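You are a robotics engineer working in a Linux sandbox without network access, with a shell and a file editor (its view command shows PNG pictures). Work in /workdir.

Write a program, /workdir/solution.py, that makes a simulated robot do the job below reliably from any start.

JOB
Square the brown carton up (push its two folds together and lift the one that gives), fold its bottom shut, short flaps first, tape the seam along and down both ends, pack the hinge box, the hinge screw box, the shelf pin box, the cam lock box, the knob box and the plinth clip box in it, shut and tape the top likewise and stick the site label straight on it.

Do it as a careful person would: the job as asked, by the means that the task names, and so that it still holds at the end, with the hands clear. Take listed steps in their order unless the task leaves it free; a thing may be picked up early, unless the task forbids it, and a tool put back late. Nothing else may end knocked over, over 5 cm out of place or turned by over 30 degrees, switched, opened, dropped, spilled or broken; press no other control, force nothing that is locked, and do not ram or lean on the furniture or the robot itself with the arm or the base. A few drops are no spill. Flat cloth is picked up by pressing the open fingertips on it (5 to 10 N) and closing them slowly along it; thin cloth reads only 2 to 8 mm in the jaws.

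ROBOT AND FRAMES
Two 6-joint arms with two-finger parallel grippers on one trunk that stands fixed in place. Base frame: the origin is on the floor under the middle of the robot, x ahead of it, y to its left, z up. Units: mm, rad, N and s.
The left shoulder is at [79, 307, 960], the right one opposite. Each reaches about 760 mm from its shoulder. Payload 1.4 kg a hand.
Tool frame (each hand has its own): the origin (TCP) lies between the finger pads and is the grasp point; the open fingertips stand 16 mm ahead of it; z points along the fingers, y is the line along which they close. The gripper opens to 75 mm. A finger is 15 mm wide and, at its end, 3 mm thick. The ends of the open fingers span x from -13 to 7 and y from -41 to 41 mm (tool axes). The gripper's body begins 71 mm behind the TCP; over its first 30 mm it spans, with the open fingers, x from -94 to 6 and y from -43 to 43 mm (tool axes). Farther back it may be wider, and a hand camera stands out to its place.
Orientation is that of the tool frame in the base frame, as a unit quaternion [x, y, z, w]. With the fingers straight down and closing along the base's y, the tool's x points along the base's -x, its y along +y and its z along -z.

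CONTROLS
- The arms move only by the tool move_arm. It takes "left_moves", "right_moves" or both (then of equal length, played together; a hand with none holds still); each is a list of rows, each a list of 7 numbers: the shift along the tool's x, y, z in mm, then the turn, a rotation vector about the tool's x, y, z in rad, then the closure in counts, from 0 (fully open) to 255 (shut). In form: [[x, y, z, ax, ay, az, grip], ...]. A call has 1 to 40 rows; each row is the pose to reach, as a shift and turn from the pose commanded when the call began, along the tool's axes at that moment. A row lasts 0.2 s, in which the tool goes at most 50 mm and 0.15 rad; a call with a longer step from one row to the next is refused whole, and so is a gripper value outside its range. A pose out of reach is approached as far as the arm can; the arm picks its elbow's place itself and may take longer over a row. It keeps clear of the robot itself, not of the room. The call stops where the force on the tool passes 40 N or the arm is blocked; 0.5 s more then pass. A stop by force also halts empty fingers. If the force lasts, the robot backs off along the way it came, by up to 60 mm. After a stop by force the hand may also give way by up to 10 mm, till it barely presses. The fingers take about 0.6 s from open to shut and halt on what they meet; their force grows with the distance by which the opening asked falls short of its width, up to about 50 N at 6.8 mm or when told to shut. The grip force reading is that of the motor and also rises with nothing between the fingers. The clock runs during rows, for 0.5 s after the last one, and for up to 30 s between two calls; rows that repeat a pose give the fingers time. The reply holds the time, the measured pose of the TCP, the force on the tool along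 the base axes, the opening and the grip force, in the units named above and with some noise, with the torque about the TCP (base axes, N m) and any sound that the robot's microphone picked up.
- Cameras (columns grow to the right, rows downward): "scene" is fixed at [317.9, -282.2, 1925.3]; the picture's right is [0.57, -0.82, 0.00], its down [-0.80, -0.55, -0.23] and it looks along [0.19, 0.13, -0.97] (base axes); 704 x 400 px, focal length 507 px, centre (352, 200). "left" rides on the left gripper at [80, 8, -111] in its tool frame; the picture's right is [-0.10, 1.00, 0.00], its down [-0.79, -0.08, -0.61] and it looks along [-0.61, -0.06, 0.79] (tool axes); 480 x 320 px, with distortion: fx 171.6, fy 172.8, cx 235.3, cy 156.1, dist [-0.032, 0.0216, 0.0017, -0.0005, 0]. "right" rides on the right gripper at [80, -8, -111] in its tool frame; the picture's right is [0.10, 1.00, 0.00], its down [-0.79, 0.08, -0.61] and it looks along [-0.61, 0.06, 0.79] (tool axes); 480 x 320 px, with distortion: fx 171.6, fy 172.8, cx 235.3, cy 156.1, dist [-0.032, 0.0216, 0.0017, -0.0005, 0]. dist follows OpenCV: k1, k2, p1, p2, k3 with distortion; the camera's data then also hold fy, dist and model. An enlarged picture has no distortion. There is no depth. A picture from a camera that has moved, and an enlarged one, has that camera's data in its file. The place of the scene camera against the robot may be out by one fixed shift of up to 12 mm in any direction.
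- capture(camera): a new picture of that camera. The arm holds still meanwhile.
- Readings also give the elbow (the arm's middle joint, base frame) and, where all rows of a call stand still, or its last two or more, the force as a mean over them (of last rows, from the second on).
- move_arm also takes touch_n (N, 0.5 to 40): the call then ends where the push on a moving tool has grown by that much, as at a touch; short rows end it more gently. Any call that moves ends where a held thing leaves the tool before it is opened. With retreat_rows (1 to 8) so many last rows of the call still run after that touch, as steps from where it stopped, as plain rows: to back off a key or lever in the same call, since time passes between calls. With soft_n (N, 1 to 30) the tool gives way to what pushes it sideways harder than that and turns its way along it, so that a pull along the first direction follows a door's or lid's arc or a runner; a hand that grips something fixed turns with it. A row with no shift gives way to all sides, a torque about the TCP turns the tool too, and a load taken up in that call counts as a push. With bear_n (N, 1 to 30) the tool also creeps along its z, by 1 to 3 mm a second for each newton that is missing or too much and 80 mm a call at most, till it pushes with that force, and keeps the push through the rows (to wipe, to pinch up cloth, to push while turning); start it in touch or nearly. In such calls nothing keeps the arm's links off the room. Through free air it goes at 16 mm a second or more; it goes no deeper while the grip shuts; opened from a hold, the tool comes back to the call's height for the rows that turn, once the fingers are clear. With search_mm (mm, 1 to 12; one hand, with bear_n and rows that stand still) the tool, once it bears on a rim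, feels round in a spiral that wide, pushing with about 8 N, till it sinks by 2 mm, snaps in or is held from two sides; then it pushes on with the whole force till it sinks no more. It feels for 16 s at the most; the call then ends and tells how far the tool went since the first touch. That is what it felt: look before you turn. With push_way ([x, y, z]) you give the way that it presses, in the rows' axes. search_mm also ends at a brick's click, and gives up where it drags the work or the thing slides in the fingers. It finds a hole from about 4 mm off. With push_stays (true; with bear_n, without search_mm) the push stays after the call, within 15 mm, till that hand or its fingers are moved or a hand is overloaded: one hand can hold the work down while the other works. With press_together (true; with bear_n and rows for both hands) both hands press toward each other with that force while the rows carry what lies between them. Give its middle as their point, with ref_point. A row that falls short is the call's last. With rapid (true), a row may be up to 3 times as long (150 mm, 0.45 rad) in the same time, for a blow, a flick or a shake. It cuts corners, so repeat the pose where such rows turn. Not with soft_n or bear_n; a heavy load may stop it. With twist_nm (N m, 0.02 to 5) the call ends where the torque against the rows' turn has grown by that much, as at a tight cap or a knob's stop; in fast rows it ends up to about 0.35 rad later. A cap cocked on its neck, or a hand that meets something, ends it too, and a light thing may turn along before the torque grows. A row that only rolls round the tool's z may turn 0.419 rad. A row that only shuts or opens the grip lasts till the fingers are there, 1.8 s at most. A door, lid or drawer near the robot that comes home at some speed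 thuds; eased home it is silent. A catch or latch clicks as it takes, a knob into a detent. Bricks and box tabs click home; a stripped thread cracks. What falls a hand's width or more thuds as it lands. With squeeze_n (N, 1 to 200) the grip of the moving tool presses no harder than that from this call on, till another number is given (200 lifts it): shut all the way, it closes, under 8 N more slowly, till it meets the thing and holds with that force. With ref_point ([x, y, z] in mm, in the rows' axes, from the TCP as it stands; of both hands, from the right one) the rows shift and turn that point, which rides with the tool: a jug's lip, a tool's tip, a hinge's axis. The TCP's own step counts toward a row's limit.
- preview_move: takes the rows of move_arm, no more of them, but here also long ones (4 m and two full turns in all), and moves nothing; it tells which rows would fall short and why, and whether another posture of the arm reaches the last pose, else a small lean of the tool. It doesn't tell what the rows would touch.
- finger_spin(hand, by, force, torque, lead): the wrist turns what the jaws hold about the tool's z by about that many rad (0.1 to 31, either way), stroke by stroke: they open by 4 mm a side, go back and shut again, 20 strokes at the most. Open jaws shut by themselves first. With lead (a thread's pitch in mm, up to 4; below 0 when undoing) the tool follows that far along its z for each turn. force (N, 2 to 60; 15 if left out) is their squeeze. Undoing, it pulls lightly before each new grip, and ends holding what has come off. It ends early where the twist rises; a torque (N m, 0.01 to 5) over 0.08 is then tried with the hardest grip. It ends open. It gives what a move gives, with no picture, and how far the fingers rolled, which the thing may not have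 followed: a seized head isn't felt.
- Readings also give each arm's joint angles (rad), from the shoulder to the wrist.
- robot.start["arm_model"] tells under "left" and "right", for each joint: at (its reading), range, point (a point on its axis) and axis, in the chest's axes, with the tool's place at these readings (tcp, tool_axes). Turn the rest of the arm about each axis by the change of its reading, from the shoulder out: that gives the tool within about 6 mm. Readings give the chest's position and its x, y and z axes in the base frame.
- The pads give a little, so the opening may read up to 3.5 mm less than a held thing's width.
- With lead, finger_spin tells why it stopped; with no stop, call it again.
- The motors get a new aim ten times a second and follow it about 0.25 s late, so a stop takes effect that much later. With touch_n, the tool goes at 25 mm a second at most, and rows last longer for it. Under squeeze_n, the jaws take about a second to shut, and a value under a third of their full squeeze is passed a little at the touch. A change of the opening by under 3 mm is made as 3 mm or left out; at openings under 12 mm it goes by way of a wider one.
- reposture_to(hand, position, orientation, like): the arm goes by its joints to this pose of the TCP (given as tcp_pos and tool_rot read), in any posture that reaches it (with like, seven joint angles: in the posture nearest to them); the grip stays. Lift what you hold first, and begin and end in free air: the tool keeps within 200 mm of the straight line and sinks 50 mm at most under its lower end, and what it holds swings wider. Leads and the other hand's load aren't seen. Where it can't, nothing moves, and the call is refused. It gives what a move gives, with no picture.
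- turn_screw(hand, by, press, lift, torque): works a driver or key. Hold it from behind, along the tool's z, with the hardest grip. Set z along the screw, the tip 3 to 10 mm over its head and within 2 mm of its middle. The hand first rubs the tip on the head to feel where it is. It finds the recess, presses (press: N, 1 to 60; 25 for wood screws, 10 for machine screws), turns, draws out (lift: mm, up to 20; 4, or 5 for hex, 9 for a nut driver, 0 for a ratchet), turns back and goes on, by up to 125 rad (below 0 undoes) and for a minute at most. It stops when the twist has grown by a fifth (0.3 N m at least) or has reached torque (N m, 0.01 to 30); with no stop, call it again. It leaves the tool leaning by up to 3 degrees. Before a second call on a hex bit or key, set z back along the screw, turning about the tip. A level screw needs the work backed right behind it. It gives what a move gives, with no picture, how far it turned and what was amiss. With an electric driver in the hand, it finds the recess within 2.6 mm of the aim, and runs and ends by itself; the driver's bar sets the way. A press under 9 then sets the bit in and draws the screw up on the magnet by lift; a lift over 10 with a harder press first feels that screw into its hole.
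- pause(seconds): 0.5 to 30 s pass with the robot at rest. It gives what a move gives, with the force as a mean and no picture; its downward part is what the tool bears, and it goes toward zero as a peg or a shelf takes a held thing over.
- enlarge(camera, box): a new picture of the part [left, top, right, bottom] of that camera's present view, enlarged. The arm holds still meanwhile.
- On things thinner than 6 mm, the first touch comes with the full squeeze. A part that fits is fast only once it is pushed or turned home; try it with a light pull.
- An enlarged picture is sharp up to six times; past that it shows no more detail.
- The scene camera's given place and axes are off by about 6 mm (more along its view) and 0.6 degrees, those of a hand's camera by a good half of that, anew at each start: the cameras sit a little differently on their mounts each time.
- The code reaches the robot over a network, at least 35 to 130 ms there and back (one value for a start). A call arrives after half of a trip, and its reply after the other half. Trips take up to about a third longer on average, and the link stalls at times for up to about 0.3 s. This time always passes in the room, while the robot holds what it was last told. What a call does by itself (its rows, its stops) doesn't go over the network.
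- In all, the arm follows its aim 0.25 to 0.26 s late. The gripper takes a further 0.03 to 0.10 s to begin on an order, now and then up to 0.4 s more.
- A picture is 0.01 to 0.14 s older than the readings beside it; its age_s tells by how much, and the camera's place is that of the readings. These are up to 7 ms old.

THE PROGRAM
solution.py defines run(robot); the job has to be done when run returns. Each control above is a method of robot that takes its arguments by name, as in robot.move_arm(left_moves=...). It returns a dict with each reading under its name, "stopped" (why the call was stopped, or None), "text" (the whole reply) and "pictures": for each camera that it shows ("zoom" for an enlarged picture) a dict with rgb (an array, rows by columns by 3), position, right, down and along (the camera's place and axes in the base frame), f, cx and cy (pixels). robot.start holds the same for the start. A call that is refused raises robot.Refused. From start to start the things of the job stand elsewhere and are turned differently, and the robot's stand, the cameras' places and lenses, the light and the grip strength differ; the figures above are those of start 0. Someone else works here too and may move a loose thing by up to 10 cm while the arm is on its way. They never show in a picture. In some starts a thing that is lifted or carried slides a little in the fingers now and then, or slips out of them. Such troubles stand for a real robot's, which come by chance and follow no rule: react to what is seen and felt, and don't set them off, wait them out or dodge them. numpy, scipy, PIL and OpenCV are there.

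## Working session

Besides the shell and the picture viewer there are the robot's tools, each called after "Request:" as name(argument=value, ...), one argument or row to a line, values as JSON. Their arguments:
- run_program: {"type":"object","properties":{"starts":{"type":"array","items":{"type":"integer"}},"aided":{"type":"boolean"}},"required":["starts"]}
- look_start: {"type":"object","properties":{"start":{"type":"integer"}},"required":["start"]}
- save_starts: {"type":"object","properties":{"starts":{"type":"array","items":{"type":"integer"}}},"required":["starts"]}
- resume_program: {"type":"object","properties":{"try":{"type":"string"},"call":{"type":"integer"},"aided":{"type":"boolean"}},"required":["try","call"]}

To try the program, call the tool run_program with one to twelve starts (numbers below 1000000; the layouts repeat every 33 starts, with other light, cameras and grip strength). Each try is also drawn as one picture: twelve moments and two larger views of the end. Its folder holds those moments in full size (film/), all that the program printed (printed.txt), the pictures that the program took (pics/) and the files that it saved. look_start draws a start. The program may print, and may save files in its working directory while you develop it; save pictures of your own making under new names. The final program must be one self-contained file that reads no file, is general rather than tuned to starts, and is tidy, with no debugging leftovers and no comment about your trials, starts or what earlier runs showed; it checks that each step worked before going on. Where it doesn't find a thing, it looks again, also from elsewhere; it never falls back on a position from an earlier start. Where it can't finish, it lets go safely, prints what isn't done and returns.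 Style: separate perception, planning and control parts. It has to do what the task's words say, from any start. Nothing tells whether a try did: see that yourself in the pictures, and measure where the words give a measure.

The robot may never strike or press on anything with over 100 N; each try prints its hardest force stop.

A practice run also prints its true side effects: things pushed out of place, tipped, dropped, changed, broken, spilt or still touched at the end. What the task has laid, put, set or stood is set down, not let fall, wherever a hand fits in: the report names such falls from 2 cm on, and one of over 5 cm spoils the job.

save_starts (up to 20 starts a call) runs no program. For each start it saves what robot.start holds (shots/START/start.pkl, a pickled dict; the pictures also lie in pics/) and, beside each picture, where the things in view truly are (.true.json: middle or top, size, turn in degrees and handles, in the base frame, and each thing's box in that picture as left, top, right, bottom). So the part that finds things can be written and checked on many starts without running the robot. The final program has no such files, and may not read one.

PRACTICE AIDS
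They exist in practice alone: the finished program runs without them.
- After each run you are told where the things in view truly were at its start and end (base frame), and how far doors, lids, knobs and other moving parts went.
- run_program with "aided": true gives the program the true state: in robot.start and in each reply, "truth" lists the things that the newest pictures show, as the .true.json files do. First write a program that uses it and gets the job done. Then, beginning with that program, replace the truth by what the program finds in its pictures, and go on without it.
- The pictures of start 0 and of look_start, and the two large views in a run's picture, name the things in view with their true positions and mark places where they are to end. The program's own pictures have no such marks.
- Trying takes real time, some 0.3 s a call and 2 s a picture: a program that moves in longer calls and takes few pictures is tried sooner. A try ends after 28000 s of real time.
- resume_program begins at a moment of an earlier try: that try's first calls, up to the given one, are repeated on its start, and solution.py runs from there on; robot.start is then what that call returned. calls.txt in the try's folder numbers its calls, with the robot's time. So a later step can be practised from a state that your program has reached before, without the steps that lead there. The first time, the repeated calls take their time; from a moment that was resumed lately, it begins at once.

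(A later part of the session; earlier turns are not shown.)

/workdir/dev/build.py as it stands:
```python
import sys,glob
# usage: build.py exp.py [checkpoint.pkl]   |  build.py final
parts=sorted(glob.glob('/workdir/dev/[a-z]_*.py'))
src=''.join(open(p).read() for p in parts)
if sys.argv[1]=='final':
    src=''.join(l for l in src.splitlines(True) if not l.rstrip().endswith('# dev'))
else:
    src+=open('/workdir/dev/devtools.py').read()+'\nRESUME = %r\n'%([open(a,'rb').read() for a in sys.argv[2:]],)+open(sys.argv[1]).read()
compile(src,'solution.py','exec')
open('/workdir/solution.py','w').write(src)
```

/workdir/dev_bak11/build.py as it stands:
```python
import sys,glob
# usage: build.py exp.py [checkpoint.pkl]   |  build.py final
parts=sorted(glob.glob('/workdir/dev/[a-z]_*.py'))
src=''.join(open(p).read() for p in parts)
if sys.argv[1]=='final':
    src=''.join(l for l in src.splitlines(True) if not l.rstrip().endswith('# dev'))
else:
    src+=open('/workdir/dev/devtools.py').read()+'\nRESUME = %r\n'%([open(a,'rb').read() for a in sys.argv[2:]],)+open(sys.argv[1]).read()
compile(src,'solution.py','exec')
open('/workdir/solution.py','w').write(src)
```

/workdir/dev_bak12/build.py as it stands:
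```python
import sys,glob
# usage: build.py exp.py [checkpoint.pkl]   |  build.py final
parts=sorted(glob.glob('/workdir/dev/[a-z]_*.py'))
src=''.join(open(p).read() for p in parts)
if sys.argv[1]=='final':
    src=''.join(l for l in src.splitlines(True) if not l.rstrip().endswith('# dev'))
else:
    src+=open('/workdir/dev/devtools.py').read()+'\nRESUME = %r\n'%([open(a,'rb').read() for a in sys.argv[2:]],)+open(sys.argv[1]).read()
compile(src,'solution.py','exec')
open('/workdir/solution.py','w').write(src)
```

Request:
resume_program(
  try="133_start144",
  call=500,
  aided=true,
)

```text
start 144: the program ran to its end; ended at 911 s after 78 calls; force stops 0; side effects: none; picture: runs/134_start144/film.png
truly, at the start (base frame, mm): brown carton middle [507.0, -183.0, 742.0], turned -64.0 degrees; hinge box middle [573.0, 121.0, 758.0], turned 58.0 degrees; brown carton inside top [467.0, -203.0, 828.0], turned -64.0 degrees; hinge screw box middle [445.0, 152.0, 756.0], turned 109.0 degrees; shelf pin box middle [409.0, 41.0, 754.0], turned -112.0 degrees; cam lock box middle [467.0, 262.0, 757.0], turned -78.0 degrees; knob box middle [531.0, 6.0, 759.0], turned 102.0 degrees; plinth clip box middle [650.0, 257.0, 757.0], turned 68.0 degrees; site label middle [727.0, -18.0, 815.0], turned -58.0 degrees; brown carton left bottom flap middle [411.0, -191.0, 749.0], turned to 0.0 degrees (shut 90.0, open 0.0); brown carton front bottom flap middle [423.0, -225.0, 742.0], turned to 0.0 degrees (shut 90.0, open 0.0); brown carton left wall middle [492.0, -152.0, 749.0], turned to 2.0 degrees (shut 90.0, open 0.0); brown carton back bottom flap middle [498.0, -377.0, 752.0], turned to 0.0 degrees (shut 90.0, open 0.0); brown carton left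 top flap middle [572.0, -112.0, 749.0], turned to 0.0 degrees (shut 90.0, open 0.0); brown carton front top flap middle [591.0, -142.0, 742.0], turned to 0.0 degrees (shut 90.0, open 0.0); brown carton right bottom flap middle [517.0, -407.0, 745.0], turned to -0.0 degrees (shut 90.0, open 0.0)
truly, at the end (base frame, mm): brown carton middle [563.0, -269.0, 792.0], turned -67.0 degrees; hinge box middle [481.0, -379.0, 765.0], turned 22.0 degrees; brown carton inside top [483.0, -303.0, 748.0], turned -67.0 degrees; hinge screw box middle [546.0, -361.0, 763.0], turned 22.0 degrees; shelf pin box middle [455.0, -311.0, 757.0], turned -155.0 degrees; cam lock box middle [509.0, -292.0, 762.0], turned -156.0 degrees; knob box middle [455.0, -322.0, 798.0], turned 22.0 degrees; plinth clip box middle [516.0, -311.0, 797.0], turned 25.0 degrees; site label middle [727.0, -18.0, 815.0], turned -58.0 degrees; red tape gun middle [463.0, -599.0, 769.0], turned 37.0 degrees; brown carton left top flap middle [453.0, -231.0, 839.0], turned to 90.0 degrees (shut 90.0, open 0.0); brown carton front top flap middle [524.0, -286.0, 843.0], turned to 90.3 degrees (shut 90.0, open 0.0); brown carton left wall middle [436.0, -191.0, 792.0], turned to 89.6 degrees (shut 90.0, open 0.0); brown carton left bottom flap middle [453.0, -231.0, 745.0], turned to 89.7 degrees (shut 90.0, open 0.0); brown carton front bottom flap middle [524.0, -286.0, 742.0], turned to 90.0 degrees (shut 90.0, open 0.0); brown carton back top flap middle [443.0, -321.0, 843.0], turned to 90.2 degrees (shut 90.0, open 0.0)
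truly, parts that move: brown carton left bottom flap turns from 90 (shut) to 0 (open) degrees: 0 at the start, 0 to 162.6 on the way, 89.7 at the end; brown carton front bottom flap turns from 90 (shut) to 0 (open) degrees: 0 at the start, -2.1 to 90.3 on the way, 90 at the end; brown carton left wall turns from 90 (shut) to 0 (open) degrees: 2 at the start, 2 to 135 on the way, 89.6 at the end; brown carton back bottom flap turns from 90 (shut) to 0 (open) degrees: 0 at the start, -4.9 to 90.3 on the way, 90 at the end; brown carton left top flap turns from 90 (shut) to 0 (open) degrees: 0 at the start, -1.4 to 162.9 on the way, 90 at the end; brown carton front top flap turns from 90 (shut) to 0 (open) degrees: 0 at the start, -1.6 to 90.3 on the way, 90.3 at the end; brown carton right bottom flap turns from 90 (shut) to 0 (open) degrees: -0 at the start, -0 to 167.2 on the way, 89.7 at the end; brown carton back wall turns from 90 (shut) to 0 (open) degrees: 178 at the start, 45 to 178 on the way, 90.4 at the end
The carton is packed, taped and labelled.
```

```bash
cd /workdir; grep -v "heard" runs/134_start144/log.txt | cut -c1-170 | head -70
```

```text
plan Clasp(84 90 -68) 1.00 NearFlap(5) 1.00
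[505]  saw carton by srl [0.32, 0.85] at 491,-303/23 moved 0,0/0.5 spread 93 flaps 80,77,0,38
[509] bent | l tip 433,-232,861 lag 21,-23,97 push 0,-1,-9 g2.7
[512]  saw carton by srl [0.32, 0.72] at 493,-305/22 moved 1,-2/-0.3 spread 91 flaps 80,77,74,33
    truth: carton 564,-270,792 yaw -67.0 tilt 90, bbf 90, btf 73, bw 90, ftf 35, lbf 90, ltf 89, lw 90
[514] clasp | l tip 433,-232,860 lag 21,-23,96 push 0,0,-9 g3.0 | r tip 525,-366,869 lag 14,4,31 push -1,0,-9 g74.8
    truth: carton 564,-270,792 yaw -67.0 tilt 90, btf 74, ftf 58, lbf 90, ltf 89, lw 90, rtf 89, rw 90
[517] flat | l tip 406,-167,862 lag -1,0,-3 push 0,1,0 g20.0 | r tip 516,-370,848 lag 28,6,62 push -1,1,-19 g45.1
[520]  saw carton by srl [0.37, 0.87] at 492,-305/22 moved -1,0/-0.0 spread 91 flaps 90,90,89,90
    truth: carton 563,-269,792 yaw -67.0 tilt 90, btf 90, bw 90, ftf 86, ltf 90, lw 90, rbf 90, rw 90
   sprung 0.02 0.18
[526] pressed | l tip 469,-263,841 lag 74,-108,180 push 1,-1,-18 g39.7
   press [ -5.8  50.7 -11.4]
    truth: carton 563,-269,792 yaw -67.0 tilt 90, btf 90, bw 90, ftf 90, lbf 90, ltf 90, lw 90, rtf 90
plan GunHold(105) 1.00
[530]  saw tape gun by rl [0.52, 0.99] at 472,-598/37 moved 0,1/0.1
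   held [2.2 1.3] -0.45 1.00 roller [ 2.2  1.3 -1.5]
[534] lifted | r tip 451,-639,822 lag -10,-2,-27 push 0,0,1 g21.9
[536]  saw carton by sl [0.35, 0.81] at 492,-305/22 moved 0,0/-0.0 spread 92 flaps 90,90,90,90
    truth: carton 563,-269,792 yaw -67.0 tilt 90, btf 90, bw 90, ftf 90, lbf 90, ltf 90, lw 90
   held [-0.1  0.2] -0.09 1.00 roller [-0.1  0.2 -0.3]
plan Stroke() 1.00 Steady(-105 8) 1.00
   roller (-132, -45, 82) arms 158 187 2,3,3 trim 0,0,0 push [ 0.4  4.9 -0.8]
   roller (-132, -45, 82) arms 158 185 2,0,1 trim -1,0,-1 push [-0.3  5.  -0.2]
   roller (-132, -33, 82) arms 156 186 0,0,-3 trim -2,0,-2 push [-1.3  5.2  1.3]
   roller (-132, -20, 82) arms 153 190 1,0,-2 trim -2,0,0 push [-1.4  5.2  1.3]
   roller (-132, -8, 82) arms 151 194 0,0,-2 trim -2,0,1 push [-1.4  5.2  1.4]
   held [-0.2  0.8] -0.04 1.00 roller [-0.2  0.8 -0.1]
   roller (-110, 12, 76) arms 130 167 0,-1,2 trim 0,0,0 push [ 0.4  0.1 -7.8]
   roller (-108, 12, 76) arms 129 167 1,-2,0 trim 0,0,0 push [-0.8  0.4 -6.4]
   roller (-85, 12, 74) arms 111 143 -2,-7,0 trim 0,1,0 push [-0.4  0.9 -6.4]
   roller (-55, 12, 72) arms 78 113 -1,-3,-1 trim 1,5,0 push [-1.   1.  -5.8]
   roller (-22, 12, 71) arms 46 92 -1,-3,0 trim 1,6,0 push [-0.6  1.1 -6.1]
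   roller (-22, 12, 71) arms 113 201 -2,-4,0 trim 0,0,0 push [ 0.   0.6 -7.1]
   roller (4, 12, 70) arms 91 188 0,-5,0 trim 1,2,0 push [-0.7  1.  -6.2]
   roller (30, 12, 63) arms 64 162 0,1,0 trim 1,5,0 push [-1.   0.8 -6.1]
   roller (58, 12, 54) arms 46 145 -2,0,0 trim 1,4,0 push [-0.5  0.5 -6.6]
   roller (82, 12, 46) arms 33 132 -1,1,0 trim 2,4,0 push [ 0.3 -0.  -7.4]
   roller (100, 12, 42) arms 31 100 -2,-2,0 trim 2,4,0 push [-0.1  0.4 -7. ]
   roller (112, 12, 42) arms 31 89 -1,-3,0 trim 4,5,0 push [-0.4  0.8 -6.8]
   held [ 0.1 -0.1] 0.08 1.00 roller [ 0.1 -0.1  0.3]
   roller (133, -12, 42) arms 35 64 -1,-3,3 trim 0,0,0 push [ 0.5 -5.4 -0.9]
   roller (133, -14, 42) arms 33 65 1,0,4 trim 0,0,-1 push [ 2.  -6.7 -2.3]
   roller (133, -25, 42) arms 36 61 1,0,2 trim 0,0,-3 push [ 1.8 -6.7 -2.2]
   roller (133, -35, 41) arms 34 53 3,-1,0 trim -1,0,-4 push [-0.5 -5.  -0.5]
   roller (133, -44, 40) arms 36 45 2,0,0 trim -2,0,-4 push [-0.4 -5.  -0.5]
[577]  saw tape gun by r [0.5, 1.0] at 476,-597/38 moved 4,2/1.2
== checkpoint 19 call 578 t911
```

```bash
cd /workdir/dev; python3 build.py final; cd ..; grep -nE "# dev|[^.]log\(|peek\(|truth|open\(|pickle|imwrite" solution.py; awk 'length>120{print FNR": "length}' solution.py; python3 dev/unused.py; wc -l solution.py; python3 -c "import ast;ast.parse(open('solution.py').read())"; python3 -m pyflakes solution.py 2>&1 | head; rm -rf dev_bak12; cp -r dev dev_bak12; md5sum solution.py; sed -n 1,40p solution.py
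```

```text
arg more_seeds 748 seeds
arg spot 1377 sign
3481 solution.py
python3.13: No module named pyflakes
dce7901010acb7a9f16ea5d73754e7b5  solution.py
"""Squares up a flat carton, folds and tapes its bottom, packs six boxes, tapes the top and labels it.

Perception fits the outlines of known shapes to the pictures and calibrates arms and cameras on them.
Planning suits each manoeuvre to the arms' reach and the room on the table, and finds free ways.
Control plays the manoeuvres, checks each by sight, feel or sound, and repeats what did not work.
"""

import collections
import contextlib
import copy
import functools
import itertools
import math
import re

import cv2
import numpy as np
from scipy import ndimage, spatial
from scipy.spatial.transform import Rotation

# ======================================================================================
# Geometry (mm, rad)
# ======================================================================================

EX, EY, EZ = np.eye(3)
SIDES = ("left", "right")
DEG = math.pi / 180
OPEN, SHUT = 75.0, 0.0
TIP, TIP_CORNER, NO_FORCE = np.array([(0, 0, 16), (7, 0, 16), (0, 0, 0)], float)


class Trouble(Exception):
    """A step that could not be done or did not work."""


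class Barred(Trouble):
    """A hand has no free way to where it should go."""


def vec(*values):
```

Request:
run_program(
  starts=[148,149,150,151,152,153,154,155],
)

```text
start 148: the program ran to its end; ended at 956 s after 570 calls; force stops 0; side effects: none; picture: runs/135_start148/film.png
truly, at the start (base frame, mm): brown carton middle [506.0, -263.0, 742.0], turned -71.0 degrees; hinge box middle [368.0, 70.0, 758.0], turned -89.0 degrees; brown carton inside top [464.0, -277.0, 828.0], turned -71.0 degrees; hinge screw box middle [667.0, 41.0, 756.0], turned -113.0 degrees; shelf pin box middle [409.0, 185.0, 754.0], turned 67.0 degrees; cam lock box middle [520.0, 141.0, 757.0], turned -74.0 degrees; knob box middle [460.0, -74.0, 759.0], turned 67.0 degrees; plinth clip box middle [342.0, -32.0, 757.0], turned -31.0 degrees; site label middle [672.0, -73.0, 815.0], turned -95.0 degrees; brown carton left bottom flap middle [409.0, -258.0, 749.0], turned to 0.0 degrees (shut 90.0, open 0.0); brown carton front bottom flap middle [417.0, -293.0, 742.0], turned to 0.0 degrees (shut 90.0, open 0.0); brown carton left wall middle [495.0, -229.0, 749.0], turned to 2.0 degrees (shut 90.0, open 0.0); brown carton back bottom flap middle [471.0, -454.0, 752.0], turned to 0.0 degrees (shut 90.0, open 0.0); brown carton left top flap middle [580.0, -201.0, 749.0], turned to 0.0 degrees (shut 90.0, open 0.0); brown carton front top flap middle [595.0, -233.0, 742.0], turned to 0.0 degrees (shut 90.0, open 0.0); brown carton back wall middle [560.0, -424.0, 752.0], turned to 178.0 degrees (shut 90.0, open 0.0)
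truly, at the end (base frame, mm): brown carton middle [569.0, -296.0, 792.0], turned -66.0 degrees; hinge box middle [490.0, -408.0, 765.0], turned -156.0 degrees; brown carton inside top [490.0, -331.0, 748.0], turned -66.0 degrees; hinge screw box middle [554.0, -390.0, 763.0], turned -155.0 degrees; shelf pin box middle [464.0, -338.0, 757.0], turned 24.0 degrees; cam lock box middle [516.0, -319.0, 764.0], turned -154.0 degrees; knob box middle [462.0, -354.0, 798.0], turned 24.0 degrees; plinth clip box middle [524.0, -336.0, 798.0], turned -155.0 degrees; site label middle [462.0, -351.0, 845.0], turned -156.0 degrees
truly, parts that move: brown carton left bottom flap turns from 90 (shut) to 0 (open) degrees: 0 at the start, 0 to 164.5 on the way, 89.7 at the end; brown carton front bottom flap turns from 90 (shut) to 0 (open) degrees: 0 at the start, -1.4 to 90.3 on the way, 90 at the end; brown carton left wall turns from 90 (shut) to 0 (open) degrees: 2 at the start, 2 to 135 on the way, 89.4 at the end; brown carton back bottom flap turns from 90 (shut) to 0 (open) degrees: 0 at the start, -1.7 to 90.3 on the way, 90 at the end; brown carton left top flap turns from 90 (shut) to 0 (open) degrees: 0 at the start, -1.5 to 162.6 on the way, 89.9 at the end; brown carton front top flap turns from 90 (shut) to 0 (open) degrees: 0 at the start, -2 to 90.3 on the way, 90.2 at the end; brown carton back wall turns from 90 (shut) to 0 (open) degrees: 178 at the start, 45 to 178 on the way, 90.6 at the end; brown carton back top flap turns from 90 (shut) to 0 (open) degrees: 0 at the start, -0.5 to 90.3 on the way, 90.2 at the end
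The carton is packed, taped and labelled.

start 149: the program ran to its end; ended at 980 s after 595 calls; force stops 0; side effects: none; picture: runs/135_start149/film.png
truly, at the start (base frame, mm): brown carton middle [467.0, -259.0, 742.0], turned -98.0 degrees; hinge box middle [295.0, 4.0, 758.0], turned -2.0 degrees; brown carton inside top [423.0, -253.0, 828.0], turned -98.0 degrees; hinge screw box middle [313.0, 170.0, 756.0], turned -57.0 degrees; shelf pin box middle [395.0, -95.0, 754.0], turned 96.0 degrees; cam lock box middle [392.0, 70.0, 757.0], turned -88.0 degrees; knob box middle [392.0, -9.0, 759.0], turned -92.0 degrees; plinth clip box middle [408.0, 165.0, 757.0], turned -151.0 degrees; site label middle [515.0, -25.0, 815.0], turned -90.0 degrees; brown carton left bottom flap middle [383.0, -212.0, 749.0], turned to 0.0 degrees (shut 90.0, open 0.0); brown carton front bottom flap middle [374.0, -246.0, 742.0], turned to 0.0 degrees (shut 90.0, open 0.0); brown carton left wall middle [472.0, -224.0, 749.0], turned to 2.0 degrees (shut 90.0, open 0.0); brown carton back bottom flap middle [351.0, -415.0, 752.0], turned to 0.0 degrees (shut 90.0, open 0.0); brown carton back wall middle [444.0, -427.0, 752.0], turned to 178.0 degrees (shut 90.0, open 0.0); brown carton left top flap middle [561.0, -236.0, 749.0], turned to 0.0 degrees (shut 90.0, open 0.0); brown carton front top flap middle [560.0, -272.0, 742.0], turned to 0.0 degrees (shut 90.0, open 0.0)
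truly, at the end (base frame, mm): brown carton middle [529.0, -284.0, 792.0], turned -67.0 degrees; hinge box middle [448.0, -394.0, 765.0], turned -157.0 degrees; hinge screw box middle [513.0, -376.0, 763.0], turned -158.0 degrees; shelf pin box middle [420.0, -327.0, 757.0], turned 24.0 degrees; cam lock box middle [474.0, -308.0, 762.0], turned -156.0 degrees; knob box middle [421.0, -339.0, 798.0], turned -157.0 degrees; plinth clip box middle [482.0, -323.0, 797.0], turned -155.0 degrees; site label middle [419.0, -338.0, 845.0], turned -156.0 degrees; brown carton back wall middle [370.0, -354.0, 792.0], turned to 90.5 degrees (shut 90.0, open 0.0)
truly, parts that move: brown carton left bottom flap turns from 90 (shut) to 0 (open) degrees: 0 at the start, 0 to 165.1 on the way, 89.7 at the end; brown carton front bottom flap turns from 90 (shut) to 0 (open) degrees: 0 at the start, -1.9 to 90.3 on the way, 90 at the end; brown carton left wall turns from 90 (shut) to 0 (open) degrees: 2 at the start, 2 to 135 on the way, 89.5 at the end; brown carton back bottom flap turns from 90 (shut) to 0 (open) degrees: 0 at the start, -3.7 to 90.3 on the way, 90 at the end; brown carton back wall turns from 90 (shut) to 0 (open) degrees: 178 at the start, 45 to 178 on the way, 90.5 at the end; brown carton left top flap turns from 90 (shut) to 0 (open) degrees: 0 at the start, -1.4 to 163.1 on the way, 89.9 at the end; brown carton front top flap turns from 90 (shut) to 0 (open) degrees: 0 at the start, -1.8 to 90.3 on the way, 90.2 at the end; brown carton back top flap turns from 90 (shut) to 0 (open) degrees: 0 at the start, -0.6 to 90.3 on the way, 90.2 at the end
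The carton is packed, taped and labelled.

start 150: the program ran to its end; ended at 1033 s after 657 calls; force stops 0; side effects: none; picture: runs/135_start150/film.png
truly, at the start (base frame, mm): brown carton middle [341.0, -184.0, 742.0], turned -97.0 degrees; hinge box middle [475.0, 243.0, 758.0], turned 13.0 degrees; brown carton inside top [297.0, -179.0, 828.0], turned -97.0 degrees; hinge screw box middle [308.0, 283.0, 756.0], turned -134.0 degrees; shelf pin box middle [281.0, 28.0, 754.0], turned -76.0 degrees; cam lock box middle [323.0, 178.0, 757.0], turned -85.0 degrees; knob box middle [421.0, 137.0, 759.0], turned -129.0 degrees; plinth clip box middle [428.0, -1.0, 757.0], turned 60.0 degrees; site label middle [550.0, 93.0, 815.0], turned -85.0 degrees; brown carton left bottom flap middle [257.0, -138.0, 749.0], turned to 0.0 degrees (shut 90.0, open 0.0); brown carton left wall middle [346.0, -149.0, 749.0], turned to 2.0 degrees (shut 90.0, open 0.0); brown carton front bottom flap middle [248.0, -172.0, 742.0], turned to 0.0 degrees (shut 90.0, open 0.0); brown carton left top flap middle [435.0, -161.0, 749.0], turned to 0.0 degrees (shut 90.0, open 0.0); brown carton front top flap middle [435.0, -196.0, 742.0], turned to 0.0 degrees (shut 90.0, open 0.0); brown carton back bottom flap middle [227.0, -341.0, 752.0], turned to 0.0 degrees (shut 90.0, open 0.0); brown carton back wall middle [320.0, -353.0, 752.0], turned to 178.0 degrees (shut 90.0, open 0.0)
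truly, at the end (base frame, mm): brown carton middle [548.0, -310.0, 792.0], turned -67.0 degrees; hinge box middle [464.0, -419.0, 765.0], turned 21.0 degrees; brown carton inside top [468.0, -344.0, 748.0], turned -67.0 degrees; hinge screw box middle [530.0, -402.0, 763.0], turned -159.0 degrees; shelf pin box middle [439.0, -351.0, 759.0], turned -155.0 degrees; cam lock box middle [494.0, -333.0, 764.0], turned -155.0 degrees; knob box middle [440.0, -365.0, 799.0], turned -159.0 degrees; plinth clip box middle [500.0, -347.0, 798.0], turned 24.0 degrees; site label middle [435.0, -364.0, 845.0], turned -157.0 degrees; brown carton back wall middle [388.0, -378.0, 792.0], turned to 90.6 degrees (shut 90.0, open 0.0)
truly, parts that move: brown carton left bottom flap turns from 90 (shut) to 0 (open) degrees: 0 at the start, 0 to 165.7 on the way, 89.7 at the end; brown carton left wall turns from 90 (shut) to 0 (open) degrees: 2 at the start, 2 to 135 on the way, 89.4 at the end; brown carton front bottom flap turns from 90 (shut) to 0 (open) degrees: 0 at the start, -1.5 to 90.3 on the way, 90 at the end; brown carton left top flap turns from 90 (shut) to 0 (open) degrees: 0 at the start, -1.5 to 162.6 on the way, 89.9 at the end; brown carton front top flap turns from 90 (shut) to 0 (open) degrees: 0 at the start, -1.8 to 90.3 on the way, 90.2 at the end; brown carton back bottom flap turns from 90 (shut) to 0 (open) degrees: 0 at the start, -6.3 to 90.3 on the way, 90 at the end; brown carton back wall turns from 90 (shut) to 0 (open) degrees: 178 at the start, 45 to 178 on the way, 90.6 at the end; brown carton back top flap turns from 90 (shut) to 0 (open) degrees: 0 at the start, -0.9 to 90.3 on the way, 90.2 at the end
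Trying again, since the hinge box is not where it was.
The carton is packed, taped and labelled.

start 151: the program ran to its end; ended at 985 s after 578 calls; force stops 0; side effects: none; picture: runs/135_start151/film.png
truly, at the start (base frame, mm): brown carton middle [471.0, -203.0, 742.0], turned -70.0 degrees; hinge box middle [372.0, 243.0, 758.0], turned 164.0 degrees; brown carton inside top [429.0, -218.0, 828.0], turned -70.0 degrees; hinge screw box middle [403.0, 86.0, 756.0], turned -88.0 degrees; shelf pin box middle [334.0, -41.0, 754.0], turned -96.0 degrees; cam lock box middle [506.0, 233.0, 757.0], turned -103.0 degrees; knob box middle [551.0, 89.0, 759.0], turned -97.0 degrees; plinth clip box middle [519.0, -8.0, 757.0], turned 110.0 degrees; site label middle [662.0, 26.0, 815.0], turned -67.0 degrees; brown carton left bottom flap middle [375.0, -201.0, 749.0], turned to 0.0 degrees (shut 90.0, open 0.0); brown carton front bottom flap middle [383.0, -235.0, 742.0], turned to 0.0 degrees (shut 90.0, open 0.0); brown carton left wall middle [459.0, -170.0, 749.0], turned to 2.0 degrees (shut 90.0, open 0.0); brown carton left top flap middle [543.0, -139.0, 749.0], turned to 0.0 degrees (shut 90.0, open 0.0); brown carton front top flap middle [559.0, -170.0, 742.0], turned to 0.0 degrees (shut 90.0, open 0.0); brown carton back bottom flap middle [442.0, -395.0, 752.0], turned to 0.0 degrees (shut 90.0, open 0.0); brown carton back wall middle [530.0, -362.0, 752.0], turned to 178.0 degrees (shut 90.0, open 0.0)
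truly, at the end (base frame, mm): brown carton middle [562.0, -276.0, 792.0], turned -67.0 degrees; hinge box middle [479.0, -382.0, 765.0], turned 22.0 degrees; hinge screw box middle [545.0, -366.0, 763.0], turned -157.0 degrees; shelf pin box middle [452.0, -314.0, 759.0], turned -155.0 degrees; cam lock box middle [509.0, -298.0, 762.0], turned -156.0 degrees; knob box middle [454.0, -330.0, 799.0], turned -158.0 degrees; plinth clip box middle [516.0, -314.0, 797.0], turned 24.0 degrees; site label middle [450.0, -327.0, 845.0], turned -158.0 degrees
truly, parts that move: brown carton left bottom flap turns from 90 (shut) to 0 (open) degrees: 0 at the start, 0 to 166.7 on the way, 89.7 at the end; brown carton front bottom flap turns from 90 (shut) to 0 (open) degrees: 0 at the start, -1.5 to 90.3 on the way, 90 at the end; brown carton left wall turns from 90 (shut) to 0 (open) degrees: 2 at the start, 2 to 135 on the way, 89.5 at the end; brown carton left top flap turns from 90 (shut) to 0 (open) degrees: 0 at the start, -1.5 to 162.8 on the way, 89.9 at the end; brown carton front top flap turns from 90 (shut) to 0 (open) degrees: 0 at the start, -2 to 90.3 on the way, 90.2 at the end; brown carton back bottom flap turns from 90 (shut) to 0 (open) degrees: 0 at the start, -1.7 to 90.3 on the way, 90 at the end; brown carton back wall turns from 90 (shut) to 0 (open) degrees: 178 at the start, 45 to 178 on the way, 90.5 at the end; brown carton back top flap turns from 90 (shut) to 0 (open) degrees: 0 at the start, -1 to 90.3 on the way, 90.2 at the end
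The carton is packed, taped and labelled.

start 152: the program ran to its end; ended at 939 s after 593 calls; force stops 0; side effects: none; picture: runs/135_start152/film.png
truly, at the start (base frame, mm): hinge box middle [386.0, 227.0, 758.0], turned -98.0 degrees; brown carton inside top [492.0, -140.0, 828.0], turned -103.0 degrees; hinge screw box middle [390.0, 141.0, 756.0], turned -104.0 degrees; shelf pin box middle [401.0, 41.0, 754.0], turned -81.0 degrees; cam lock box middle [555.0, 269.0, 757.0], turned -76.0 degrees; knob box middle [511.0, 143.0, 759.0], turned -107.0 degrees; plinth clip box middle [525.0, 29.0, 757.0], turned -92.0 degrees; site label middle [629.0, 104.0, 815.0], turned -66.0 degrees; brown carton front bottom flap middle [444.0, -129.0, 742.0], turned to 0.0 degrees (shut 90.0, open 0.0); brown carton left bottom flap middle [455.0, -96.0, 749.0], turned to 0.0 degrees (shut 90.0, open 0.0); brown carton back bottom flap middle [406.0, -295.0, 752.0], turned to 0.0 degrees (shut 90.0, open 0.0); brown carton left wall middle [543.0, -115.0, 749.0], turned to 2.0 degrees (shut 90.0, open 0.0); brown carton back wall middle [498.0, -315.0, 752.0], turned to 178.0 degrees (shut 90.0, open 0.0); brown carton left top flap middle [631.0, -135.0, 749.0], turned to 0.0 degrees (shut 90.0, open 0.0); brown carton front top flap middle [627.0, -170.0, 742.0], turned to 0.0 degrees (shut 90.0, open 0.0); brown carton back top flap middle [590.0, -336.0, 752.0], turned to 0.0 degrees (shut 90.0, open 0.0)
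truly, at the end (base frame, mm): brown carton middle [578.0, -274.0, 792.0], turned -67.0 degrees; hinge box middle [497.0, -384.0, 765.0], turned -157.0 degrees; brown carton inside top [498.0, -308.0, 748.0], turned -67.0 degrees; hinge screw box middle [560.0, -366.0, 763.0], turned -157.0 degrees; shelf pin box middle [469.0, -314.0, 757.0], turned -156.0 degrees; cam lock box middle [521.0, -297.0, 762.0], turned -157.0 degrees; knob box middle [467.0, -328.0, 798.0], turned -157.0 degrees; plinth clip box middle [530.0, -313.0, 797.0], turned -155.0 degrees; site label middle [465.0, -327.0, 845.0], turned -157.0 degrees
truly, parts that move: brown carton front bottom flap turns from 90 (shut) to 0 (open) degrees: 0 at the start, -1.3 to 90.3 on the way, 90 at the end; brown carton left bottom flap turns from 90 (shut) to 0 (open) degrees: 0 at the start, 0 to 160.6 on the way, 89.7 at the end; brown carton back bottom flap turns from 90 (shut) to 0 (open) degrees: 0 at the start, -4.9 to 90.3 on the way, 90 at the end; brown carton left wall turns from 90 (shut) to 0 (open) degrees: 2 at the start, 2 to 135 on the way, 90.4 at the end; brown carton back wall turns from 90 (shut) to 0 (open) degrees: 178 at the start, 45 to 178 on the way, 89.6 at the end; brown carton left top flap turns from 90 (shut) to 0 (open) degrees: 0 at the start, -1.5 to 158.8 on the way, 89.9 at the end; brown carton front top flap turns from 90 (shut) to 0 (open) degrees: 0 at the start, -1.6 to 90.3 on the way, 90.2 at the end; brown carton back top flap turns from 90 (shut) to 0 (open) degrees: 0 at the start, -0.2 to 90.3 on the way, 90.2 at the end
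Trying again, since stopped in row 6 (left hand): the held thing left the tool; the commanded pose is now the measured one.
The carton is packed, taped and labelled.

start 153: the program ran to its end; ended at 966 s after 569 calls; force stops 0; side effects: none; picture: runs/135_start153/film.png
truly, at the start (base frame, mm): brown carton middle [495.0, -220.0, 742.0], turned -90.0 degrees; hinge box middle [382.0, 120.0, 758.0], turned -88.0 degrees; brown carton inside top [450.0, -220.0, 828.0], turned -90.0 degrees; hinge screw box middle [349.0, 50.0, 756.0], turned 98.0 degrees; shelf pin box middle [365.0, 194.0, 754.0], turned 104.0 degrees; cam lock box middle [580.0, 141.0, 757.0], turned 11.0 degrees; knob box middle [484.0, 156.0, 759.0], turned 102.0 degrees; plinth clip box middle [487.0, 46.0, 757.0], turned 69.0 degrees; site label middle [615.0, 25.0, 815.0], turned -90.0 degrees; brown carton left bottom flap middle [405.0, -185.0, 749.0], turned to 0.0 degrees (shut 90.0, open 0.0); brown carton front bottom flap middle [401.0, -220.0, 742.0], turned to 0.0 degrees (shut 90.0, open 0.0); brown carton left wall middle [495.0, -185.0, 749.0], turned to 2.0 degrees (shut 90.0, open 0.0); brown carton back bottom flap middle [401.0, -390.0, 752.0], turned to 0.0 degrees (shut 90.0, open 0.0); brown carton left top flap middle [585.0, -185.0, 749.0], turned to 0.0 degrees (shut 90.0, open 0.0); brown carton back wall middle [495.0, -390.0, 752.0], turned to 178.0 degrees (shut 90.0, open 0.0); brown carton front top flap middle [589.0, -220.0, 742.0], turned to 0.0 degrees (shut 90.0, open 0.0)
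truly, at the end (base frame, mm): brown carton middle [541.0, -267.0, 792.0], turned -66.0 degrees; hinge box middle [463.0, -378.0, 765.0], turned -157.0 degrees; hinge screw box middle [526.0, -360.0, 763.0], turned 25.0 degrees; shelf pin box middle [434.0, -310.0, 757.0], turned 26.0 degrees; cam lock box middle [486.0, -290.0, 762.0], turned 26.0 degrees; knob box middle [433.0, -322.0, 797.0], turned 23.0 degrees; plinth clip box middle [494.0, -306.0, 797.0], turned 25.0 degrees; site label middle [429.0, -322.0, 845.0], turned -156.0 degrees
truly, parts that move: brown carton left bottom flap turns from 90 (shut) to 0 (open) degrees: 0 at the start, 0 to 161.5 on the way, 89.7 at the end; brown carton front bottom flap turns from 90 (shut) to 0 (open) degrees: 0 at the start, -2.1 to 90.4 on the way, 90 at the end; brown carton left wall turns from 90 (shut) to 0 (open) degrees: 2 at the start, 2 to 135 on the way, 89.9 at the end; brown carton back bottom flap turns from 90 (shut) to 0 (open) degrees: 0 at the start, -2.2 to 90.4 on the way, 90 at the end; brown carton left top flap turns from 90 (shut) to 0 (open) degrees: 0 at the start, -1.5 to 162.3 on the way, 89.9 at the end; brown carton back wall turns from 90 (shut) to 0 (open) degrees: 178 at the start, 45 to 178 on the way, 90.1 at the end; brown carton front top flap turns from 90 (shut) to 0 (open) degrees: 0 at the start, -2.7 to 90.3 on the way, 90.2 at the end; brown carton back top flap turns from 90 (shut) to 0 (open) degrees: 0 at the start, -0.9 to 90.3 on the way, 90.2 at the end
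The carton is packed, taped and labelled.

start 154: the program ran to its end; ended at 968 s after 591 calls; force stops 0; side effects: none; picture: runs/135_start154/film.png
truly, at the start (base frame, mm): brown carton middle [445.0, -220.0, 742.0], turned -90.0 degrees; hinge box middle [341.0, 190.0, 758.0], turned -101.0 degrees; brown carton inside top [400.0, -220.0, 828.0], turned -90.0 degrees; hinge screw box middle [332.0, 41.0, 756.0], turned -92.0 degrees; shelf pin box middle [332.0, -38.0, 754.0], turned -89.0 degrees; cam lock box middle [442.0, 120.0, 757.0], turned -88.0 degrees; knob box middle [447.0, 22.0, 759.0], turned -115.0 degrees; plinth clip box middle [476.0, 203.0, 757.0], turned -145.0 degrees; site label middle [565.0, 25.0, 815.0], turned -90.0 degrees; brown carton left bottom flap middle [355.0, -185.0, 749.0], turned to 0.0 degrees (shut 90.0, open 0.0); brown carton front bottom flap middle [351.0, -220.0, 742.0], turned to 0.0 degrees (shut 90.0, open 0.0); brown carton left wall middle [445.0, -185.0, 749.0], turned to 2.0 degrees (shut 90.0, open 0.0); brown carton back bottom flap middle [351.0, -390.0, 752.0], turned to 0.0 degrees (shut 90.0, open 0.0); brown carton left top flap middle [535.0, -185.0, 749.0], turned to 0.0 degrees (shut 90.0, open 0.0); brown carton front top flap middle [539.0, -220.0, 742.0], turned to 0.0 degrees (shut 90.0, open 0.0); brown carton back wall middle [445.0, -390.0, 752.0], turned to 178.0 degrees (shut 90.0, open 0.0)
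truly, at the end (base frame, mm): brown carton middle [576.0, -290.0, 792.0], turned -66.0 degrees; hinge box middle [497.0, -401.0, 765.0], turned 24.0 degrees; brown carton inside top [496.0, -325.0, 748.0], turned -66.0 degrees; hinge screw box middle [560.0, -382.0, 763.0], turned -155.0 degrees; shelf pin box middle [469.0, -333.0, 759.0], turned -156.0 degrees; cam lock box middle [522.0, -312.0, 762.0], turned -156.0 degrees; knob box middle [467.0, -348.0, 799.0], turned 24.0 degrees; plinth clip box middle [527.0, -329.0, 797.0], turned -156.0 degrees; site label middle [462.0, -345.0, 845.0], turned -156.0 degrees
truly, parts that move: brown carton left bottom flap turns from 90 (shut) to 0 (open) degrees: 0 at the start, 0 to 163.8 on the way, 89.7 at the end; brown carton front bottom flap turns from 90 (shut) to 0 (open) degrees: 0 at the start, -1.5 to 90.3 on the way, 90 at the end; brown carton left wall turns from 90 (shut) to 0 (open) degrees: 2 at the start, 2 to 135 on the way, 89.4 at the end; brown carton back bottom flap turns from 90 (shut) to 0 (open) degrees: 0 at the start, -4 to 90.3 on the way, 90 at the end; brown carton left top flap turns from 90 (shut) to 0 (open) degrees: 0 at the start, -1.4 to 162.9 on the way, 89.9 at the end; brown carton front top flap turns from 90 (shut) to 0 (open) degrees: 0 at the start, -1.6 to 90.3 on the way, 90.2 at the end; brown carton back wall turns from 90 (shut) to 0 (open) degrees: 178 at the start, 45 to 178 on the way, 90.6 at the end; brown carton back top flap turns from 90 (shut) to 0 (open) degrees: 0 at the start, -0.7 to 90.3 on the way, 90.2 at the end
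Trying again, since the hinge box is not where it was.
The carton is packed, taped and labelled.

start 155: the program ran to its end; ended at 925 s after 573 calls; force stops 0; side effects: none; picture: runs/135_start155/film.png
truly, at the start (base frame, mm): brown carton middle [545.0, -170.0, 742.0], turned -90.0 degrees; hinge box middle [432.0, 170.0, 758.0], turned -88.0 degrees; brown carton inside top [500.0, -170.0, 828.0], turned -90.0 degrees; hinge screw box middle [432.0, 91.0, 756.0], turned -92.0 degrees; shelf pin box middle [502.0, 250.0, 754.0], turned -74.0 degrees; cam lock box middle [542.0, 170.0, 757.0], turned -88.0 degrees; knob box middle [577.0, 16.0, 759.0], turned -168.0 degrees; plinth clip box middle [374.0, 7.0, 757.0], turned 178.0 degrees; site label middle [665.0, 75.0, 815.0], turned -90.0 degrees; brown carton front bottom flap middle [451.0, -170.0, 742.0], turned to 0.0 degrees (shut 90.0, open 0.0); brown carton left bottom flap middle [455.0, -135.0, 749.0], turned to 0.0 degrees (shut 90.0, open 0.0); brown carton back bottom flap middle [451.0, -340.0, 752.0], turned to 0.0 degrees (shut 90.0, open 0.0); brown carton left wall middle [545.0, -135.0, 749.0], turned to 2.0 degrees (shut 90.0, open 0.0); brown carton back wall middle [545.0, -340.0, 752.0], turned to 178.0 degrees (shut 90.0, open 0.0); brown carton left top flap middle [635.0, -135.0, 749.0], turned to 0.0 degrees (shut 90.0, open 0.0); brown carton front top flap middle [639.0, -170.0, 742.0], turned to 0.0 degrees (shut 90.0, open 0.0)
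truly, at the end (base frame, mm): brown carton middle [562.0, -273.0, 792.0], turned -67.0 degrees; hinge box middle [480.0, -378.0, 765.0], turned 21.0 degrees; hinge screw box middle [546.0, -365.0, 763.0], turned -158.0 degrees; shelf pin box middle [454.0, -311.0, 759.0], turned 25.0 degrees; cam lock box middle [509.0, -294.0, 764.0], turned -153.0 degrees; knob box middle [455.0, -327.0, 799.0], turned 23.0 degrees; plinth clip box middle [515.0, -308.0, 798.0], turned 26.0 degrees; site label middle [449.0, -327.0, 845.0], turned -157.0 degrees
truly, parts that move: brown carton front bottom flap turns from 90 (shut) to 0 (open) degrees: 0 at the start, -1.5 to 90.3 on the way, 90 at the end; brown carton left bottom flap turns from 90 (shut) to 0 (open) degrees: 0 at the start, 0 to 166.2 on the way, 89.7 at the end; brown carton back bottom flap turns from 90 (shut) to 0 (open) degrees: 0 at the start, -2.3 to 90.3 on the way, 90 at the end; brown carton left wall turns from 90 (shut) to 0 (open) degrees: 2 at the start, 2 to 135 on the way, 89.8 at the end; brown carton back wall turns from 90 (shut) to 0 (open) degrees: 178 at the start, 45 to 178 on the way, 90.2 at the end; brown carton left top flap turns from 90 (shut) to 0 (open) degrees: 0 at the start, -1.5 to 164.9 on the way, 89.9 at the end; brown carton front top flap turns from 90 (shut) to 0 (open) degrees: 0 at the start, -1.9 to 90.3 on the way, 90.2 at the end; brown carton right bottom flap turns from 90 (shut) to 0 (open) degrees: -0 at the start, -0 to 107.9 on the way, 89.7 at the end
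The carton is packed, taped and labelled.
```

```bash
cd /workdir; python3 ends.py 135; ls /tmp/ends*.png; cat ends.py
```

```text
['/workdir/runs/135_start148', '/workdir/runs/135_start149', '/workdir/runs/135_start150', '/workdir/runs/135_start151', '/workdir/runs/135_start152', '/workdir/runs/135_start153', '/workdir/runs/135_start154', '/workdir/runs/135_start155']
/tmp/ends0.png
/tmp/ends1.png
import sys,glob
from PIL import Image
ds=sorted(glob.glob('/workdir/runs/%s_start*'%sys.argv[1]))
ims=[Image.open(d+'/film.png').convert('RGB').crop((0,610,640,990)) for d in ds]
for part in range(0,len(ims),4):
    m=Image.new('RGB',(1280,760))
    for k,im in enumerate(ims[part:part+4]): m.paste(im,((k%2)*640,(k//2)*380))
    m.save('/tmp/ends%d.png'%(part//4))
print(ds)
```

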